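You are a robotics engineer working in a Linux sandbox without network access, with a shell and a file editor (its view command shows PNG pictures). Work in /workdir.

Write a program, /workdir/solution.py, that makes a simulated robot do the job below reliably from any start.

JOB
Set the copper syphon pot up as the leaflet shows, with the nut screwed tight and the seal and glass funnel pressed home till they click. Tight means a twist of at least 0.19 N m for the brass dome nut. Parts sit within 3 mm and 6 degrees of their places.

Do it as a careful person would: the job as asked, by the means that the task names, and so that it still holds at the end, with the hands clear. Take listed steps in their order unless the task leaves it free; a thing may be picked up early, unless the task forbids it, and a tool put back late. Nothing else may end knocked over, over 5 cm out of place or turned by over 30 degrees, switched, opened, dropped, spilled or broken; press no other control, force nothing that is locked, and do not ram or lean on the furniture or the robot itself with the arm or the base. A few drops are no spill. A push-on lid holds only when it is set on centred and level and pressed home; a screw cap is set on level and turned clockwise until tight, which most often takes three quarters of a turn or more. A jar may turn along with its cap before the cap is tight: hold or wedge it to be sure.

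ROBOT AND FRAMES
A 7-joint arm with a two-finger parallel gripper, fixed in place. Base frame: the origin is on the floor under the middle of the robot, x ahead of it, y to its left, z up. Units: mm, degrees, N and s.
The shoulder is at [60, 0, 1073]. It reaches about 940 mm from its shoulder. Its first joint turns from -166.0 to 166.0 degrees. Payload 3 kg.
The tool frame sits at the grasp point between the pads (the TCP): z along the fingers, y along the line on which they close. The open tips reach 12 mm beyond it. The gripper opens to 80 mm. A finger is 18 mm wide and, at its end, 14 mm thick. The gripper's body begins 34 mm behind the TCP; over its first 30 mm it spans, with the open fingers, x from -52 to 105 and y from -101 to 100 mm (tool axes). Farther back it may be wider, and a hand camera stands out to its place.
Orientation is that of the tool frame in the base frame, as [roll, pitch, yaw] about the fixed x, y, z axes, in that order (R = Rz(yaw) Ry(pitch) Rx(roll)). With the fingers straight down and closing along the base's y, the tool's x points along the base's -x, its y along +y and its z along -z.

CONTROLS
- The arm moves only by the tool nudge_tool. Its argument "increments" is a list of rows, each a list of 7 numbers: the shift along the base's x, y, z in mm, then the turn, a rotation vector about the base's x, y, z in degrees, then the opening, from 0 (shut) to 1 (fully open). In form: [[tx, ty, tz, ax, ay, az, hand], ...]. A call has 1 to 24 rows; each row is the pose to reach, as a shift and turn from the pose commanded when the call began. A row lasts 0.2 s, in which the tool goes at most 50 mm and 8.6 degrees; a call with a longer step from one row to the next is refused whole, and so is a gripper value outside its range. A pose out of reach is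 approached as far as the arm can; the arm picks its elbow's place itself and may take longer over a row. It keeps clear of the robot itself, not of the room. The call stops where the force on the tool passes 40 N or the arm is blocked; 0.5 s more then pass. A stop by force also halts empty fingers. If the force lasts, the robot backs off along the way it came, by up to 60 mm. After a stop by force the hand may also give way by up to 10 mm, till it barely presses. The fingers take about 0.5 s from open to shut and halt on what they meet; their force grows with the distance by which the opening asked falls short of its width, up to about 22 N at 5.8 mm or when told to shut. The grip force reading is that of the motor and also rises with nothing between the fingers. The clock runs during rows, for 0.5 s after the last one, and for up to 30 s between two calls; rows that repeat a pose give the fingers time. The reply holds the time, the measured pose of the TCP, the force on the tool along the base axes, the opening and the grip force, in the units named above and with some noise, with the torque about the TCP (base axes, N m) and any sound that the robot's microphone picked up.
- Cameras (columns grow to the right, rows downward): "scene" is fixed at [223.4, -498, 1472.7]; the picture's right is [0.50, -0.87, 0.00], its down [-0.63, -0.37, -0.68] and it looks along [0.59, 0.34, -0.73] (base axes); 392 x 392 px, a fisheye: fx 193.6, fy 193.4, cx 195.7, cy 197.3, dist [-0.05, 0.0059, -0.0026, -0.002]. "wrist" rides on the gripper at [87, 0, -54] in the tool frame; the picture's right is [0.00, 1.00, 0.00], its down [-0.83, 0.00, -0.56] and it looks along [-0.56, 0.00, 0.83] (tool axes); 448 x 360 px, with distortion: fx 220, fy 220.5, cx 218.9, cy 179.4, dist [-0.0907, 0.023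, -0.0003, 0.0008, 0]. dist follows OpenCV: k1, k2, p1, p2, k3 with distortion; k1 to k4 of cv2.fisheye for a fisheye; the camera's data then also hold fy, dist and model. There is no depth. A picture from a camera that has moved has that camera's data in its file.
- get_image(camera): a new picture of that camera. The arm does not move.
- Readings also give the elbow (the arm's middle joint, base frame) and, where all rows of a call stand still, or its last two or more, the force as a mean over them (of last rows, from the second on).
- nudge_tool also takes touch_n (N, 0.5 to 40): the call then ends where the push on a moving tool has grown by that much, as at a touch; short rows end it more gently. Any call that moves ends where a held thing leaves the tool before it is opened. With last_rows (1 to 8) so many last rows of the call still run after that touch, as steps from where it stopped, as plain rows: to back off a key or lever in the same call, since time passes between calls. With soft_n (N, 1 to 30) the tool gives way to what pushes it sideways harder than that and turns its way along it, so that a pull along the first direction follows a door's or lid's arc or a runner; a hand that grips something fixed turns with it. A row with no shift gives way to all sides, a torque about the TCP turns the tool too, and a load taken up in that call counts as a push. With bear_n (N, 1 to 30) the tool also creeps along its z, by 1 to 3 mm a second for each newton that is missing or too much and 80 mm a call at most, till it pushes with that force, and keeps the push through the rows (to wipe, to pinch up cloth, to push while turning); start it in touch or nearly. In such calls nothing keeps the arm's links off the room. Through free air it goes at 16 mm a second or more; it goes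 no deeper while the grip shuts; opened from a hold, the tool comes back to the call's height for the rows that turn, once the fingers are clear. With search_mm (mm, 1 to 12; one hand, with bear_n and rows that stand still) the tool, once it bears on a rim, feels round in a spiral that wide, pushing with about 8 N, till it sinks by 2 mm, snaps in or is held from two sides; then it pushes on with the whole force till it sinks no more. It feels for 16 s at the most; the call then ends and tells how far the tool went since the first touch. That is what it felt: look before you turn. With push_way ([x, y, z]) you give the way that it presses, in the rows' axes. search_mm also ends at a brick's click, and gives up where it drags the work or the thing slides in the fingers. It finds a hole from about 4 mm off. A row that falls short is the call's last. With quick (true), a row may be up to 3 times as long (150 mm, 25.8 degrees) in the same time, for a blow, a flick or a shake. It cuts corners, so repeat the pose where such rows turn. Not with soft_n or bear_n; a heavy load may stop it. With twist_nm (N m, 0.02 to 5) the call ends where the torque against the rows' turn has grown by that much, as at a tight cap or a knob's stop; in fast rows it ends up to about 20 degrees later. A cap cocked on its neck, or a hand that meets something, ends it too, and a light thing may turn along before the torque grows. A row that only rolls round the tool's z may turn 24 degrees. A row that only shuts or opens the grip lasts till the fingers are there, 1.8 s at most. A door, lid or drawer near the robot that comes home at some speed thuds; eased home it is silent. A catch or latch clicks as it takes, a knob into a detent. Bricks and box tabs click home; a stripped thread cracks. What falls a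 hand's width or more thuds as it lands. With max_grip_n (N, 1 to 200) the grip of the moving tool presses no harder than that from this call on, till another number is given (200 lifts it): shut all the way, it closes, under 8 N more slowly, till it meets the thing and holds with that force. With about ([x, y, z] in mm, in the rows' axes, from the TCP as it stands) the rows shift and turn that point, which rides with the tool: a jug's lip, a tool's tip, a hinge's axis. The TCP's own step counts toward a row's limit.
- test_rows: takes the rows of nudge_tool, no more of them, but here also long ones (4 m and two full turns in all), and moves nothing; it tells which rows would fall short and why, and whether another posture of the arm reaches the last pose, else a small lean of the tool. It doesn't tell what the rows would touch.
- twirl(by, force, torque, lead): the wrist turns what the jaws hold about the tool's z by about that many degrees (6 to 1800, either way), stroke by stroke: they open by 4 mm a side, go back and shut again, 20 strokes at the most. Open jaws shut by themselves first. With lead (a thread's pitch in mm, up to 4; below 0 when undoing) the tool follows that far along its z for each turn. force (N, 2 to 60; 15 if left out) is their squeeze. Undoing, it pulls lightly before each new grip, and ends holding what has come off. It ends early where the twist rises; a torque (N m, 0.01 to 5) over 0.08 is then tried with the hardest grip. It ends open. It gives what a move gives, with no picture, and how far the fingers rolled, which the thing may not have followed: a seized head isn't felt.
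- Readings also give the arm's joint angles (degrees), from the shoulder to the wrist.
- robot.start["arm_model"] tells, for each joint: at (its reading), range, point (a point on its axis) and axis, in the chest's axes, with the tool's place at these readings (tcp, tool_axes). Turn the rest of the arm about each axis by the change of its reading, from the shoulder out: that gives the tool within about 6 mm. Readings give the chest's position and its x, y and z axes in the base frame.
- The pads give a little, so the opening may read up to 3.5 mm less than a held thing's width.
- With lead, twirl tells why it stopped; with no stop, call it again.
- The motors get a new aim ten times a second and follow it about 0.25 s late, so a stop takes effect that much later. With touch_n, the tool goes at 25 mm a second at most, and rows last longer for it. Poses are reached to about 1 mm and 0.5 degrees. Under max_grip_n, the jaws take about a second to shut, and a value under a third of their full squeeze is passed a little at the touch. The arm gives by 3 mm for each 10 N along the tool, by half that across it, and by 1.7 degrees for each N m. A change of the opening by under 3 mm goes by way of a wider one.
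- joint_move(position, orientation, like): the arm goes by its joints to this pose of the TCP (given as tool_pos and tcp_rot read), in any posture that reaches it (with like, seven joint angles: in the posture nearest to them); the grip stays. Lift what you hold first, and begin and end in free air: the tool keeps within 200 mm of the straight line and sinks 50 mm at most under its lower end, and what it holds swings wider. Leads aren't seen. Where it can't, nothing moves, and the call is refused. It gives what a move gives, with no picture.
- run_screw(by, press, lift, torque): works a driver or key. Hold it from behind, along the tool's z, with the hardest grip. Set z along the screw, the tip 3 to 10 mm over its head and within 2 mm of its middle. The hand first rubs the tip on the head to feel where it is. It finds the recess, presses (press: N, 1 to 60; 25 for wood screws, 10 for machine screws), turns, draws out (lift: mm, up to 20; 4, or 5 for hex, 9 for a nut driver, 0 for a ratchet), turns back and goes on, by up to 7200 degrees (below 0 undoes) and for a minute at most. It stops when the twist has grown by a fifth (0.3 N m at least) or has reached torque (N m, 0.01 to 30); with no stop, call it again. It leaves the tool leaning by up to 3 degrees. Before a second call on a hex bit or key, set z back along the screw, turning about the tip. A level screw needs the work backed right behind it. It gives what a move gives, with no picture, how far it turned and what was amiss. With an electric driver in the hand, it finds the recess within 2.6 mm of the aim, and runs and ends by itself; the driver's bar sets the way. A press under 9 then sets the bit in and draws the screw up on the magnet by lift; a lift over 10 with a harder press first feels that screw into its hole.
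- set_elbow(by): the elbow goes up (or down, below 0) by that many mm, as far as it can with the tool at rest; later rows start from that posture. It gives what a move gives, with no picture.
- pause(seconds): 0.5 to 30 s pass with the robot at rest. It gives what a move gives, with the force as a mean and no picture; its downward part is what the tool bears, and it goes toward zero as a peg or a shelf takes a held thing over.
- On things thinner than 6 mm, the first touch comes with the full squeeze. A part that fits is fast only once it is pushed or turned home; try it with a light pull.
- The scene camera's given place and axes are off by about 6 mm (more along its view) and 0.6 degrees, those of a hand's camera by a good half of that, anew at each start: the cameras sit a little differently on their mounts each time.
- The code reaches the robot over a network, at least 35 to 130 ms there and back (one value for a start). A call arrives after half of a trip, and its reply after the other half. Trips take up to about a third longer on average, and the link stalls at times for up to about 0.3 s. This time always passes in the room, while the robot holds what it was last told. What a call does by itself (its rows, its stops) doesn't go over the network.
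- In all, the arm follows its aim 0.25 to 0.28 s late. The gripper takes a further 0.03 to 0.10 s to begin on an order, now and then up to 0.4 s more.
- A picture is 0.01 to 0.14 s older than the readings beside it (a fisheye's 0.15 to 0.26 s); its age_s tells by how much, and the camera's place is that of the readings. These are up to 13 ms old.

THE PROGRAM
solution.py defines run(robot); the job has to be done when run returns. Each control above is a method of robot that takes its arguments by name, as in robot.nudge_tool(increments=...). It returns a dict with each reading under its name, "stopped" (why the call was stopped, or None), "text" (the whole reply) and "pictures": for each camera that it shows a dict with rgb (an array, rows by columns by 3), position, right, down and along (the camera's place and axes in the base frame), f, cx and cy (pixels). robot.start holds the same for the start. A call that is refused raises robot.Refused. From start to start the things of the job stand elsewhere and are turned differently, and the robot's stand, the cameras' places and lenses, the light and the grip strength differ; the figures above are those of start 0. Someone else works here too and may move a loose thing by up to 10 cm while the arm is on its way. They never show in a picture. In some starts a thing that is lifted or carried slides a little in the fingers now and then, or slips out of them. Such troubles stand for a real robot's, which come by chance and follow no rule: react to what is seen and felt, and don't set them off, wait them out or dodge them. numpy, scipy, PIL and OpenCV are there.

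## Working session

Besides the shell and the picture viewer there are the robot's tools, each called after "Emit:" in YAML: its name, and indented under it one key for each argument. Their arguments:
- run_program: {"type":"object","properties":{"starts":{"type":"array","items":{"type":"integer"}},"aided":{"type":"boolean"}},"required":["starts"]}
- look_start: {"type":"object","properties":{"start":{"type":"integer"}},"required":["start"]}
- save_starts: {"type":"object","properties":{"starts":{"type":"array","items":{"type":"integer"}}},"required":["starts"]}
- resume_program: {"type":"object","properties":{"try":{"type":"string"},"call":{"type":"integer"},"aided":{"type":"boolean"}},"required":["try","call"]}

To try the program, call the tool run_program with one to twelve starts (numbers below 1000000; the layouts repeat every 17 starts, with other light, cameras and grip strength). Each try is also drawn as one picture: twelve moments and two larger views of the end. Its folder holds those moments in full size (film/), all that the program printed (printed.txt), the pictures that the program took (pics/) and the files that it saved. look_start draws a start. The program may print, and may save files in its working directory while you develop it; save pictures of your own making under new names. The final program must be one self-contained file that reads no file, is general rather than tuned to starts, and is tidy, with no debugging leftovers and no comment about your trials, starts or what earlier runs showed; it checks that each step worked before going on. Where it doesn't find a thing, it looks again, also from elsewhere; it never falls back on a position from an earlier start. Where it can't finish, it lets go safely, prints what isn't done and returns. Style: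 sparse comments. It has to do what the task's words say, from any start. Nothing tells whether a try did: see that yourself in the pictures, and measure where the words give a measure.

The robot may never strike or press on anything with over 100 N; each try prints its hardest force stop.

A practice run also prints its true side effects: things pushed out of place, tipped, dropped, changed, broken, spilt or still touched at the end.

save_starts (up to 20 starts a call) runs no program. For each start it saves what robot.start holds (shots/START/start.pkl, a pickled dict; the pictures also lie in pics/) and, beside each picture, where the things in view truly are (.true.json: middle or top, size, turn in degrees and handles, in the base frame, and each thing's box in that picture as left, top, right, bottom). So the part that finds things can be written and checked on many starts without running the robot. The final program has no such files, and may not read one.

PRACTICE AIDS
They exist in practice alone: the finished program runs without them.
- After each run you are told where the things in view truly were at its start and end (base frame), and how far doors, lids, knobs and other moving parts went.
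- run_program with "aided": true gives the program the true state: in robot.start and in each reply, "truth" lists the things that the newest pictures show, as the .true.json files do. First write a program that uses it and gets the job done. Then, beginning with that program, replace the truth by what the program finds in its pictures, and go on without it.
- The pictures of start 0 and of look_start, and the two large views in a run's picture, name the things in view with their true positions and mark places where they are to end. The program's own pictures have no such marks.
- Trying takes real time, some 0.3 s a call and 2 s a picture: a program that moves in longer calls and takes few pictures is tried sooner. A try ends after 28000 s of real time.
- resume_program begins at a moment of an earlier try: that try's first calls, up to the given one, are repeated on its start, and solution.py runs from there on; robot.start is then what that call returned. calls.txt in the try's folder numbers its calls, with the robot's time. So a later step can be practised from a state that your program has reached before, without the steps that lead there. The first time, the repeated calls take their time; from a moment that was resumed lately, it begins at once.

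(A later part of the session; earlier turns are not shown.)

Emit:
run_program:
  starts: [120,121,122,123,124,125,126,127]
  aided: true

```text
start 120: the program ran to its end; ended at 715 s after 228 calls; force stops 0; side effects: vac globe is still touched; picture: runs/047_start120/film.png
truly, at the start (base frame, mm): copper spirit burner middle [621.0, 378.0, 769.0], turned -47.0 degrees; white wick holder middle [367.0, 701.0, 775.0], turned -27.0 degrees; steel snuffer middle [462.0, 386.0, 761.0], turned -58.0 degrees; steel windscreen middle [676.0, 260.0, 777.0], turned -27.0 degrees; copper fork arm middle [306.0, 567.0, 754.0], turned -56.0 degrees; collared glass globe middle [443.0, 687.0, 818.0], turned -27.0 degrees; white cloth filter middle [300.0, 741.0, 803.0], turned -27.0 degrees; copper syphon lid middle [688.0, 444.0, 764.0], turned -44.0 degrees; round handled stirrer middle [423.0, 750.0, 823.0], turned -27.0 degrees; brass dome nut middle [424.0, 418.0, 761.0], turned -27.0 degrees; red rubber seal middle [505.0, 346.0, 760.0], turned -7.0 degrees; small glass funnel middle [368.0, 761.0, 877.0], turned -27.0 degrees
truly, at the end (base frame, mm): copper spirit burner middle [547.0, 480.0, 782.0], turned 17.0 degrees; steel windscreen middle [676.0, 260.0, 777.0], turned -27.0 degrees; copper fork arm middle [523.0, 503.0, 944.0], turned -47.0 degrees; collared glass globe middle [447.0, 652.0, 867.0], turned -25.0 degrees; white cloth filter middle [300.0, 741.0, 803.0], turned -27.0 degrees; copper syphon lid middle [688.0, 444.0, 764.0], turned -44.0 degrees; round handled stirrer middle [423.0, 751.0, 823.0], turned -27.0 degrees; red rubber seal middle [505.0, 346.0, 760.0], turned -7.0 degrees; small glass funnel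 middle [368.0, 761.0, 877.0], turned -27.0 degrees; beech drying board middle [395.0, 725.0, 810.0], turned -27.0 degrees; walnut syphon stand middle [534.0, 493.0, 854.0], turned -45.0 degrees; vacuum flask middle [679.0, 834.0, 876.0], turned -45.0 degrees; flask cup middle [679.0, 834.0, 982.0], turned -45.0 degrees; leaflet middle [854.0, 511.0, 883.0], turned -41.0 degrees
## burner ok [548.0, 480.0, 782.0] tilt 0 yaw 16.0
wick holder: dropped
## wick holder ok [548.0, 480.0, 806.0] tilt 0 yaw -60.0
## fork arm ok [524.0, 504.0, 936.0] tilt 16 yaw -45.0
## nut ok [493.0, 534.0, 960.0] tilt 0 yaw -4.0
globe: the arm fell short
globe: it is not found
globe: it is not found
globe: no clear way
globe: it is not found
globe: it is not found
## globe FAILED [447.0, 652.0, 867.0] tilt 23 yaw -25.0

start 121: the program ran to its end; ended at 2010 s after 697 calls; force stops 0; side effects: none; picture: runs/047_start121/film.png
truly, at the start (base frame, mm): copper spirit burner middle [621.0, 385.0, 769.0], turned -47.0 degrees; white wick holder middle [360.0, 691.0, 775.0], turned -28.0 degrees; steel snuffer middle [508.0, 354.0, 761.0], turned -40.0 degrees; steel windscreen middle [648.0, 289.0, 777.0], turned -8.0 degrees; copper fork arm middle [334.0, 552.0, 754.0], turned -34.0 degrees; collared glass globe middle [436.0, 676.0, 818.0], turned -28.0 degrees; white cloth filter middle [294.0, 733.0, 803.0], turned -28.0 degrees; copper syphon lid middle [692.0, 439.0, 764.0], turned -54.0 degrees; round handled stirrer middle [418.0, 740.0, 823.0], turned -28.0 degrees; brass dome nut middle [407.0, 473.0, 761.0], turned -68.0 degrees; red rubber seal middle [567.0, 338.0, 760.0], turned -50.0 degrees; small glass funnel middle [363.0, 751.0, 877.0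], turned -28.0 degrees; walnut syphon stand middle [535.0, 493.0, 854.0], turned -45.0 degrees
truly, at the end (base frame, mm): copper spirit burner middle [546.0, 479.0, 782.0], turned 150.0 degrees; white wick holder middle [546.0, 479.0, 806.0], turned 9.0 degrees; steel snuffer middle [508.0, 354.0, 761.0], turned -40.0 degrees; steel windscreen middle [648.0, 289.0, 777.0], turned -8.0 degrees; copper fork arm middle [524.0, 502.0, 944.0], turned -48.0 degrees; collared glass globe middle [546.0, 477.0, 905.0], turned -71.0 degrees; white cloth filter middle [483.0, 581.0, 764.0], turned -67.0 degrees; copper syphon lid middle [692.0, 439.0, 764.0], turned -54.0 degrees; round handled stirrer middle [331.0, 491.0, 755.0], turned 49.0 degrees; brass dome nut middle [495.0, 534.0, 960.0], turned -96.0 degrees; red rubber seal middle [546.0, 477.0, 960.0], turned 21.0 degrees; small glass funnel middle [546.0, 477.0, 977.0], turned -49.0 degrees; walnut syphon stand middle [535.0, 492.0, 854.0], turned -47.0 degrees; beech drying board middle [389.0, 716.0, 810.0], turned -28.0 degrees
## burner ok [547.0, 479.0, 782.0] tilt 0 yaw 151.0
wick holder: dropped
## wick holder ok [548.0, 478.0, 806.0] tilt 0 yaw 10.0
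## fork arm ok [524.0, 502.0, 936.0] tilt 16 yaw -45.0
## nut ok [495.0, 534.0, 960.0] tilt 0 yaw -96.0
## globe ok [546.0, 477.0, 905.0] tilt 0 yaw -73.0
## seal ok [546.0, 477.0, 960.0] tilt 0 yaw 22.0
## funnel ok [546.0, 477.0, 977.0] tilt 0 yaw -49.0
filter: dropped
filter: there is no room to take hold
filter: there is no room to take hold
filter: there is no room to take hold
filter: there is no room to take hold
filter: there is no room to take hold
## filter FAILED [483.0, 581.0, 764.0] tilt 99 yaw -67.0
stirrer: dropped
stirrer: dropped
stirrer: the robot refused a move: it found no way there; nothing moved
stirrer: the stand is not where it was
stirrer: the stand is not where it was
stirrer: the stand is not where it was
## stirrer FAILED [364.0, 753.0, 960.0] tilt 0 yaw 132.0

start 122: the program ran to its end; ended at 872 s after 303 calls; force stops 0; side effects: none; picture: runs/047_start122/film.png
truly, at the start (base frame, mm): copper spirit burner middle [644.0, 399.0, 769.0], turned -59.0 degrees; steel snuffer middle [453.0, 361.0, 761.0], turned -23.0 degrees; steel windscreen middle [628.0, 264.0, 777.0], turned -45.0 degrees; copper fork arm middle [363.0, 567.0, 754.0], turned -34.0 degrees; collared glass globe middle [435.0, 694.0, 818.0], turned -32.0 degrees; white cloth filter middle [298.0, 761.0, 803.0], turned -32.0 degrees; copper syphon lid middle [765.0, 347.0, 764.0], turned -41.0 degrees; brass dome nut middle [453.0, 429.0, 761.0], turned -74.0 degrees; red rubber seal middle [516.0, 313.0, 760.0], turned -29.0 degrees; small glass funnel middle [368.0, 774.0, 877.0], turned -32.0 degrees
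truly, at the end (base frame, mm): copper spirit burner middle [548.0, 483.0, 782.0], turned 121.0 degrees; white wick holder middle [547.0, 483.0, 806.0], turned -31.0 degrees; steel windscreen middle [628.0, 264.0, 777.0], turned -45.0 degrees; copper fork arm middle [524.0, 507.0, 944.0], turned -50.0 degrees; collared glass globe middle [312.0, 641.0, 787.0], turned -145.0 degrees; white cloth filter middle [298.0, 761.0, 803.0], turned -32.0 degrees; copper syphon lid middle [765.0, 347.0, 764.0], turned -41.0 degrees; round handled stirrer middle [422.0, 759.0, 823.0], turned -32.0 degrees; brass dome nut middle [497.0, 539.0, 960.0], turned -25.0 degrees; red rubber seal middle [516.0, 313.0, 760.0], turned -29.0 degrees; small glass funnel middle [368.0, 774.0, 877.0], turned -32.0 degrees; beech drying board middle [391.0, 736.0, 810.0], turned -32.0 degrees; walnut syphon stand middle [535.0, 496.0, 854.0], turned -48.0 degrees; vacuum flask middle [679.0, 834.0, 876.0], turned -45.0 degrees; flask cup middle [679.0, 834.0, 982.0], turned -45.0 degrees
## burner ok [549.0, 480.0, 782.0] tilt 0 yaw 124.0
wick holder: dropped
## wick holder ok [548.0, 480.0, 806.0] tilt 0 yaw -29.0
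## fork arm ok [524.0, 504.0, 936.0] tilt 16 yaw -45.0
## nut ok [497.0, 539.0, 960.0] tilt 0 yaw -25.0
globe: dropped
globe: it is not found
globe: it is not found
globe: it is not found
globe: it is not found
globe: it is not found
## globe FAILED [312.0, 641.0, 787.0] tilt 99 yaw -145.0

start 123: the program ran to its end; ended at 1719 s after 560 calls; force stops 0; side effects: none; picture: runs/047_start123/film.png
truly, at the start (base frame, mm): copper spirit burner middle [623.0, 389.0, 769.0], turned -45.0 degrees; white wick holder middle [398.0, 694.0, 775.0], turned -15.0 degrees; steel snuffer middle [423.0, 458.0, 761.0], turned -57.0 degrees; steel windscreen middle [632.0, 269.0, 777.0], turned -53.0 degrees; copper fork arm middle [338.0, 560.0, 754.0], turned -49.0 degrees; collared glass globe middle [475.0, 696.0, 818.0], turned -15.0 degrees; white cloth filter middle [324.0, 720.0, 803.0], turned -15.0 degrees; copper syphon lid middle [765.0, 356.0, 764.0], turned -55.0 degrees; round handled stirrer middle [443.0, 754.0, 823.0], turned -15.0 degrees; brass dome nut middle [454.0, 404.0, 761.0], turned -42.0 degrees; red rubber seal middle [515.0, 357.0, 760.0], turned -29.0 degrees; small glass funnel middle [386.0, 753.0, 877.0], turned -15.0 degrees; walnut syphon stand middle [535.0, 493.0, 854.0], turned -45.0 degrees
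truly, at the end (base frame, mm): copper spirit burner middle [547.0, 481.0, 782.0], turned 138.0 degrees; white wick holder middle [546.0, 482.0, 806.0], turned -12.0 degrees; steel snuffer middle [423.0, 458.0, 761.0], turned -57.0 degrees; steel windscreen middle [632.0, 269.0, 777.0], turned -53.0 degrees; collared glass globe middle [546.0, 480.0, 905.0], turned -95.0 degrees; white cloth filter middle [332.0, 763.0, 784.0], turned 19.0 degrees; copper syphon lid middle [765.0, 356.0, 764.0], turned -55.0 degrees; round handled stirrer middle [477.0, 638.0, 759.0], turned 176.0 degrees; small glass funnel middle [546.0, 480.0, 977.0], turned -35.0 degrees; beech drying board middle [420.0, 723.0, 810.0], turned -15.0 degrees; walnut syphon stand middle [535.0, 493.0, 854.0], turned -46.0 degrees; vacuum flask middle [678.0, 835.0, 876.0], turned -45.0 degrees; flask cup middle [678.0, 835.0, 982.0], turned -45.0 degrees; leaflet middle [789.0, 565.0, 883.0], turned -44.0 degrees
truly, parts that move: dial turns from 0 (shut) to 355 (open) degrees: 0 at the start, 0 to 0 on the way, 0 at the end
## burner ok [547.0, 481.0, 782.0] tilt 0 yaw 139.0
wick holder: dropped
## wick holder ok [547.0, 481.0, 806.0] tilt 0 yaw -11.0
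## fork arm ok [524.0, 504.0, 936.0] tilt 16 yaw -45.0
## nut ok [494.0, 535.0, 960.0] tilt 0 yaw -62.0
## globe ok [546.0, 479.0, 905.0] tilt 0 yaw -95.0
## seal ok [546.0, 480.0, 960.0] tilt 0 yaw -58.0
## funnel ok [546.0, 480.0, 977.0] tilt 0 yaw -35.0
filter: dropped
filter: there is no room to take hold
filter: there is no room to take hold
filter: there is no room to take hold
filter: there is no room to take hold
filter: there is no room to take hold
## filter FAILED [332.0, 763.0, 784.0] tilt 100 yaw 19.0
stirrer: dropped
stirrer: there is no room to take hold
stirrer: there is no room to take hold
stirrer: there is no room to take hold
stirrer: there is no room to take hold
stirrer: there is no room to take hold
## stirrer FAILED [477.0, 638.0, 759.0] tilt 87 yaw 176.0

start 124: the program ran to its end; ended at 1654 s after 559 calls; force stops 0; side effects: none; picture: runs/047_start124/film.png
truly, at the start (base frame, mm): copper spirit burner middle [642.0, 405.0, 769.0], turned -43.0 degrees; white wick holder middle [374.0, 712.0, 775.0], turned -24.0 degrees; steel snuffer middle [518.0, 357.0, 761.0], turned -22.0 degrees; steel windscreen middle [654.0, 280.0, 777.0], turned -60.0 degrees; copper fork arm middle [300.0, 578.0, 754.0], turned -67.0 degrees; collared glass globe middle [450.0, 703.0, 818.0], turned -24.0 degrees; white cloth filter middle [305.0, 749.0, 803.0], turned -24.0 degrees; copper syphon lid middle [780.0, 361.0, 764.0], turned -26.0 degrees; round handled stirrer middle [428.0, 765.0, 823.0], turned -24.0 degrees; brass dome nut middle [403.0, 438.0, 761.0], turned -62.0 degrees; red rubber seal middle [472.0, 397.0, 760.0], turned -57.0 degrees; small glass funnel middle [372.0, 772.0, 877.0], turned -24.0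 degrees
truly, at the end (base frame, mm): copper spirit burner middle [547.0, 482.0, 782.0], turned 140.0 degrees; white wick holder middle [297.0, 654.0, 762.0], turned 105.0 degrees; steel snuffer middle [518.0, 357.0, 761.0], turned -22.0 degrees; steel windscreen middle [654.0, 280.0, 777.0], turned -60.0 degrees; copper fork arm middle [525.0, 505.0, 944.0], turned -45.0 degrees; collared glass globe middle [549.0, 481.0, 905.0], turned -69.0 degrees; white cloth filter middle [401.0, 725.0, 783.0], turned -118.0 degrees; copper syphon lid middle [780.0, 361.0, 764.0], turned -26.0 degrees; round handled stirrer middle [388.0, 798.0, 775.0], turned 14.0 degrees; brass dome nut middle [495.0, 536.0, 960.0], turned -12.0 degrees; red rubber seal middle [549.0, 481.0, 960.0], turned -37.0 degrees; small glass funnel middle [549.0, 481.0, 977.0], turned -45.0 degrees; walnut syphon stand middle [535.0, 494.0, 854.0], turned -46.0 degrees; beech drying board middle [400.0, 738.0, 810.0], turned -24.0 degrees; flask cup middle [678.0, 835.0, 982.0], turned -45.0 degrees
## burner ok [547.0, 481.0, 782.0] tilt 0 yaw 141.0
wick holder: dropped
wick holder: there is no room to take hold
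wick holder: there is no room to take hold
wick holder: there is no room to take hold
wick holder: there is no room to take hold
wick holder: there is no room to take hold
## wick holder FAILED [297.0, 655.0, 762.0] tilt 74 yaw 117.0
## fork arm ok [524.0, 504.0, 936.0] tilt 16 yaw -45.0
## nut ok [495.0, 536.0, 960.0] tilt 0 yaw -12.0
## globe ok [548.0, 482.0, 905.0] tilt 0 yaw -69.0
## seal ok [548.0, 481.0, 960.0] tilt 0 yaw -37.0
## funnel ok [549.0, 481.0, 977.0] tilt 0 yaw -45.0
filter: dropped
filter: there is no room to take hold
filter: there is no room to take hold
filter: there is no room to take hold
filter: there is no room to take hold
filter: there is no room to take hold
## filter FAILED [398.0, 736.0, 784.0] tilt 99 yaw -80.0
stirrer: dropped
stirrer: it slipped out of the fingers
stirrer: there is no room to take hold
stirrer: it is not found
stirrer: it is not found
stirrer: it is not found
## stirrer FAILED [388.0, 798.0, 775.0] tilt 90 yaw 14.0

start 125: the program ran to its end; ended at 5330 s after 1221 calls; force stops 0; side effects: vac filter on the floor; picture: runs/047_start125/film.png
truly, at the start (base frame, mm): copper spirit burner middle [646.0, 405.0, 769.0], turned -23.0 degrees; white wick holder middle [343.0, 703.0, 775.0], turned -47.0 degrees; steel snuffer middle [477.0, 387.0, 761.0], turned -12.0 degrees; steel windscreen middle [734.0, 279.0, 777.0], turned -54.0 degrees; copper fork arm middle [340.0, 538.0, 754.0], turned -24.0 degrees; collared glass globe middle [409.0, 664.0, 818.0], turned -47.0 degrees; white cloth filter middle [294.0, 764.0, 803.0], turned -47.0 degrees; copper syphon lid middle [772.0, 365.0, 764.0], turned -42.0 degrees; round handled stirrer middle [413.0, 730.0, 823.0], turned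 -47.0 degrees; brass dome nut middle [423.0, 421.0, 761.0], turned -56.0 degrees; red rubber seal middle [578.0, 317.0, 760.0], turned -60.0 degrees; small glass funnel middle [365.0, 759.0, 877.0], turned -47.0 degrees; walnut syphon stand middle [535.0, 493.0, 854.0], turned -45.0 degrees; beech drying board middle [377.0, 716.0, 810.0], turned -47.0 degrees
truly, at the end (base frame, mm): copper spirit burner middle [546.0, 481.0, 782.0], turned 39.0 degrees; white wick holder middle [546.0, 481.0, 806.0], turned -41.0 degrees; steel snuffer middle [477.0, 387.0, 761.0], turned -12.0 degrees; steel windscreen middle [734.0, 279.0, 777.0], turned -54.0 degrees; copper fork arm middle [522.0, 504.0, 944.0], turned -47.0 degrees; collared glass globe middle [546.0, 480.0, 905.0], turned -71.0 degrees; copper syphon lid middle [772.0, 365.0, 764.0], turned -42.0 degrees; round handled stirrer middle [317.0, 653.0, 766.0], turned 175.0 degrees; brass dome nut middle [493.0, 535.0, 960.0], turned -65.0 degrees; red rubber seal middle [546.0, 480.0, 960.0], turned -48.0 degrees; small glass funnel middle [546.0, 480.0, 977.0], turned -71.0 degrees; beech drying board middle [377.0, 716.0, 810.0], turned -47.0 degrees; walnut syphon stand middle [534.0, 494.0, 854.0], turned -46.0 degrees; vacuum flask middle [679.0, 834.0, 876.0], turned -45.0 degrees; flask cup middle [679.0, 834.0, 982.0], turned -45.0 degrees
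## burner ok [548.0, 481.0, 782.0] tilt 0 yaw 39.0
wick holder: dropped
## wick holder ok [548.0, 480.0, 806.0] tilt 0 yaw -41.0
## fork arm ok [524.0, 504.0, 936.0] tilt 16 yaw -45.0
## nut ok [493.0, 535.0, 960.0] tilt 0 yaw -65.0
## globe ok [545.0, 480.0, 905.0] tilt 0 yaw -71.0
## seal ok [545.0, 480.0, 960.0] tilt 0 yaw -48.0
## funnel ok [546.0, 480.0, 977.0] tilt 0 yaw -71.0
filter: dropped
filter: it is not found
filter: it is not found
filter: it is not found
filter: it is not found
filter: it is not found
## filter FAILED [-16.0, 817.0, 14.0] tilt 99 yaw 96.0
stirrer: dropped
stirrer: there is no room to take hold
stirrer: there is no room to take hold
stirrer: there is no room to take hold
stirrer: it slipped out of the fingers
stirrer: there is no room to take hold
## stirrer FAILED [317.0, 653.0, 766.0] tilt 81 yaw 175.0

start 126: the program ran to its end; ended at 1310 s after 395 calls; force stops 0; side effects: none; picture: runs/047_start126/film.png
truly, at the start (base frame, mm): copper spirit burner middle [646.0, 394.0, 769.0], turned -43.0 degrees; white wick holder middle [343.0, 713.0, 775.0], turned -38.0 degrees; steel snuffer middle [441.0, 369.0, 761.0], turned -9.0 degrees; steel windscreen middle [658.0, 264.0, 777.0], turned -52.0 degrees; copper fork arm middle [332.0, 564.0, 754.0], turned -42.0 degrees; collared glass globe middle [415.0, 685.0, 818.0], turned -38.0 degrees; white cloth filter middle [286.0, 766.0, 803.0], turned -38.0 degrees; copper syphon lid middle [782.0, 378.0, 764.0], turned -41.0 degrees; round handled stirrer middle [409.0, 751.0, 823.0], turned -38.0 degrees; brass dome nut middle [389.0, 468.0, 761.0], turned -17.0 degrees; red rubber seal middle [592.0, 340.0, 760.0], turned -49.0 degrees; small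 glass funnel middle [356.0, 772.0, 877.0], turned -38.0 degrees
truly, at the end (base frame, mm): copper spirit burner middle [548.0, 481.0, 782.0], turned 56.0 degrees; steel snuffer middle [441.0, 369.0, 761.0], turned -9.0 degrees; steel windscreen middle [658.0, 264.0, 777.0], turned -52.0 degrees; copper fork arm middle [522.0, 503.0, 944.0], turned -46.0 degrees; collared glass globe middle [473.0, 722.0, 801.0], turned -15.0 degrees; copper syphon lid middle [782.0, 378.0, 764.0], turned -41.0 degrees; round handled stirrer middle [409.0, 751.0, 823.0], turned -38.0 degrees; brass dome nut middle [492.0, 534.0, 960.0], turned -3.0 degrees; red rubber seal middle [592.0, 340.0, 760.0], turned -49.0 degrees; small glass funnel middle [356.0, 772.0, 877.0], turned -38.0 degrees; beech drying board middle [375.0, 731.0, 810.0], turned -38.0 degrees; flask cup middle [678.0, 835.0, 982.0], turned -45.0 degrees; vacuum flask middle [678.0, 835.0, 876.0], turned -45.0 degrees; walnut syphon stand middle [534.0, 493.0, 854.0], turned -44.0 degrees
## burner ok [548.0, 480.0, 782.0] tilt 0 yaw 56.0
wick holder: dropped
## wick holder ok [549.0, 481.0, 806.0] tilt 0 yaw -23.0
## fork arm ok [524.0, 504.0, 936.0] tilt 16 yaw -45.0
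## nut ok [492.0, 534.0, 960.0] tilt 0 yaw -3.0
globe: dropped
globe: there is no room to take hold
globe: there is no room to take hold
globe: there is no room to take hold
globe: there is no room to take hold
globe: there is no room to take hold
## globe FAILED [473.0, 722.0, 801.0] tilt 117 yaw -15.0

start 127: the program ran to its end; ended at 1453 s after 443 calls; force stops 0; side effects: none; picture: runs/047_start127/film.png
truly, at the start (base frame, mm): copper spirit burner middle [636.0, 382.0, 769.0], turned -43.0 degrees; white wick holder middle [406.0, 698.0, 775.0], turned -36.0 degrees; steel snuffer middle [430.0, 434.0, 761.0], turned -40.0 degrees; steel windscreen middle [690.0, 311.0, 777.0], turned -24.0 degrees; copper fork arm middle [350.0, 621.0, 754.0], turned -36.0 degrees; collared glass globe middle [478.0, 672.0, 818.0], turned -36.0 degrees; white cloth filter middle [347.0, 749.0, 803.0], turned -36.0 degrees; copper syphon lid middle [747.0, 387.0, 764.0], turned -45.0 degrees; round handled stirrer middle [470.0, 738.0, 823.0], turned -36.0 degrees; brass dome nut middle [410.0, 545.0, 761.0], turned -50.0 degrees; red rubber seal middle [483.0, 375.0, 760.0], turned -40.0 degrees; small glass funnel middle [417.0, 757.0, 877.0], turned -36.0 degrees
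truly, at the end (base frame, mm): copper spirit burner middle [548.0, 480.0, 782.0], turned 128.0 degrees; white wick holder middle [549.0, 480.0, 806.0], turned -22.0 degrees; steel snuffer middle [430.0, 434.0, 761.0], turned -40.0 degrees; steel windscreen middle [690.0, 311.0, 777.0], turned -24.0 degrees; copper fork arm middle [523.0, 503.0, 944.0], turned -49.0 degrees; collared glass globe middle [639.0, 622.0, 787.0], turned 169.0 degrees; white cloth filter middle [347.0, 749.0, 803.0], turned -36.0 degrees; round handled stirrer middle [470.0, 738.0, 823.0], turned -36.0 degrees; brass dome nut middle [495.0, 535.0, 960.0], turned -24.0 degrees; red rubber seal middle [483.0, 375.0, 760.0], turned -40.0 degrees; small glass funnel middle [417.0, 757.0, 877.0], turned -36.0 degrees; walnut syphon stand middle [535.0, 493.0, 854.0], turned -46.0 degrees; leaflet middle [871.0, 498.0, 883.0], turned -43.0 degrees; flask cup middle [678.0, 835.0, 982.0], turned -45.0 degrees; vacuum flask middle [678.0, 835.0, 876.0], turned -45.0 degrees; beech drying board middle [437.0, 717.0, 810.0], turned -36.0 degrees
## burner ok [548.0, 480.0, 782.0] tilt 0 yaw 128.0
wick holder: dropped
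## wick holder ok [549.0, 479.0, 806.0] tilt 0 yaw -22.0
## fork arm ok [524.0, 504.0, 936.0] tilt 16 yaw -45.0
## nut ok [495.0, 535.0, 960.0] tilt 0 yaw -24.0
globe: dropped
globe: there is no room to take hold
globe: there is no room to take hold
globe: there is no room to take hold
globe: there is no room to take hold
globe: there is no room to take hold
## globe FAILED [639.0, 622.0, 787.0] tilt 99 yaw 169.0
```

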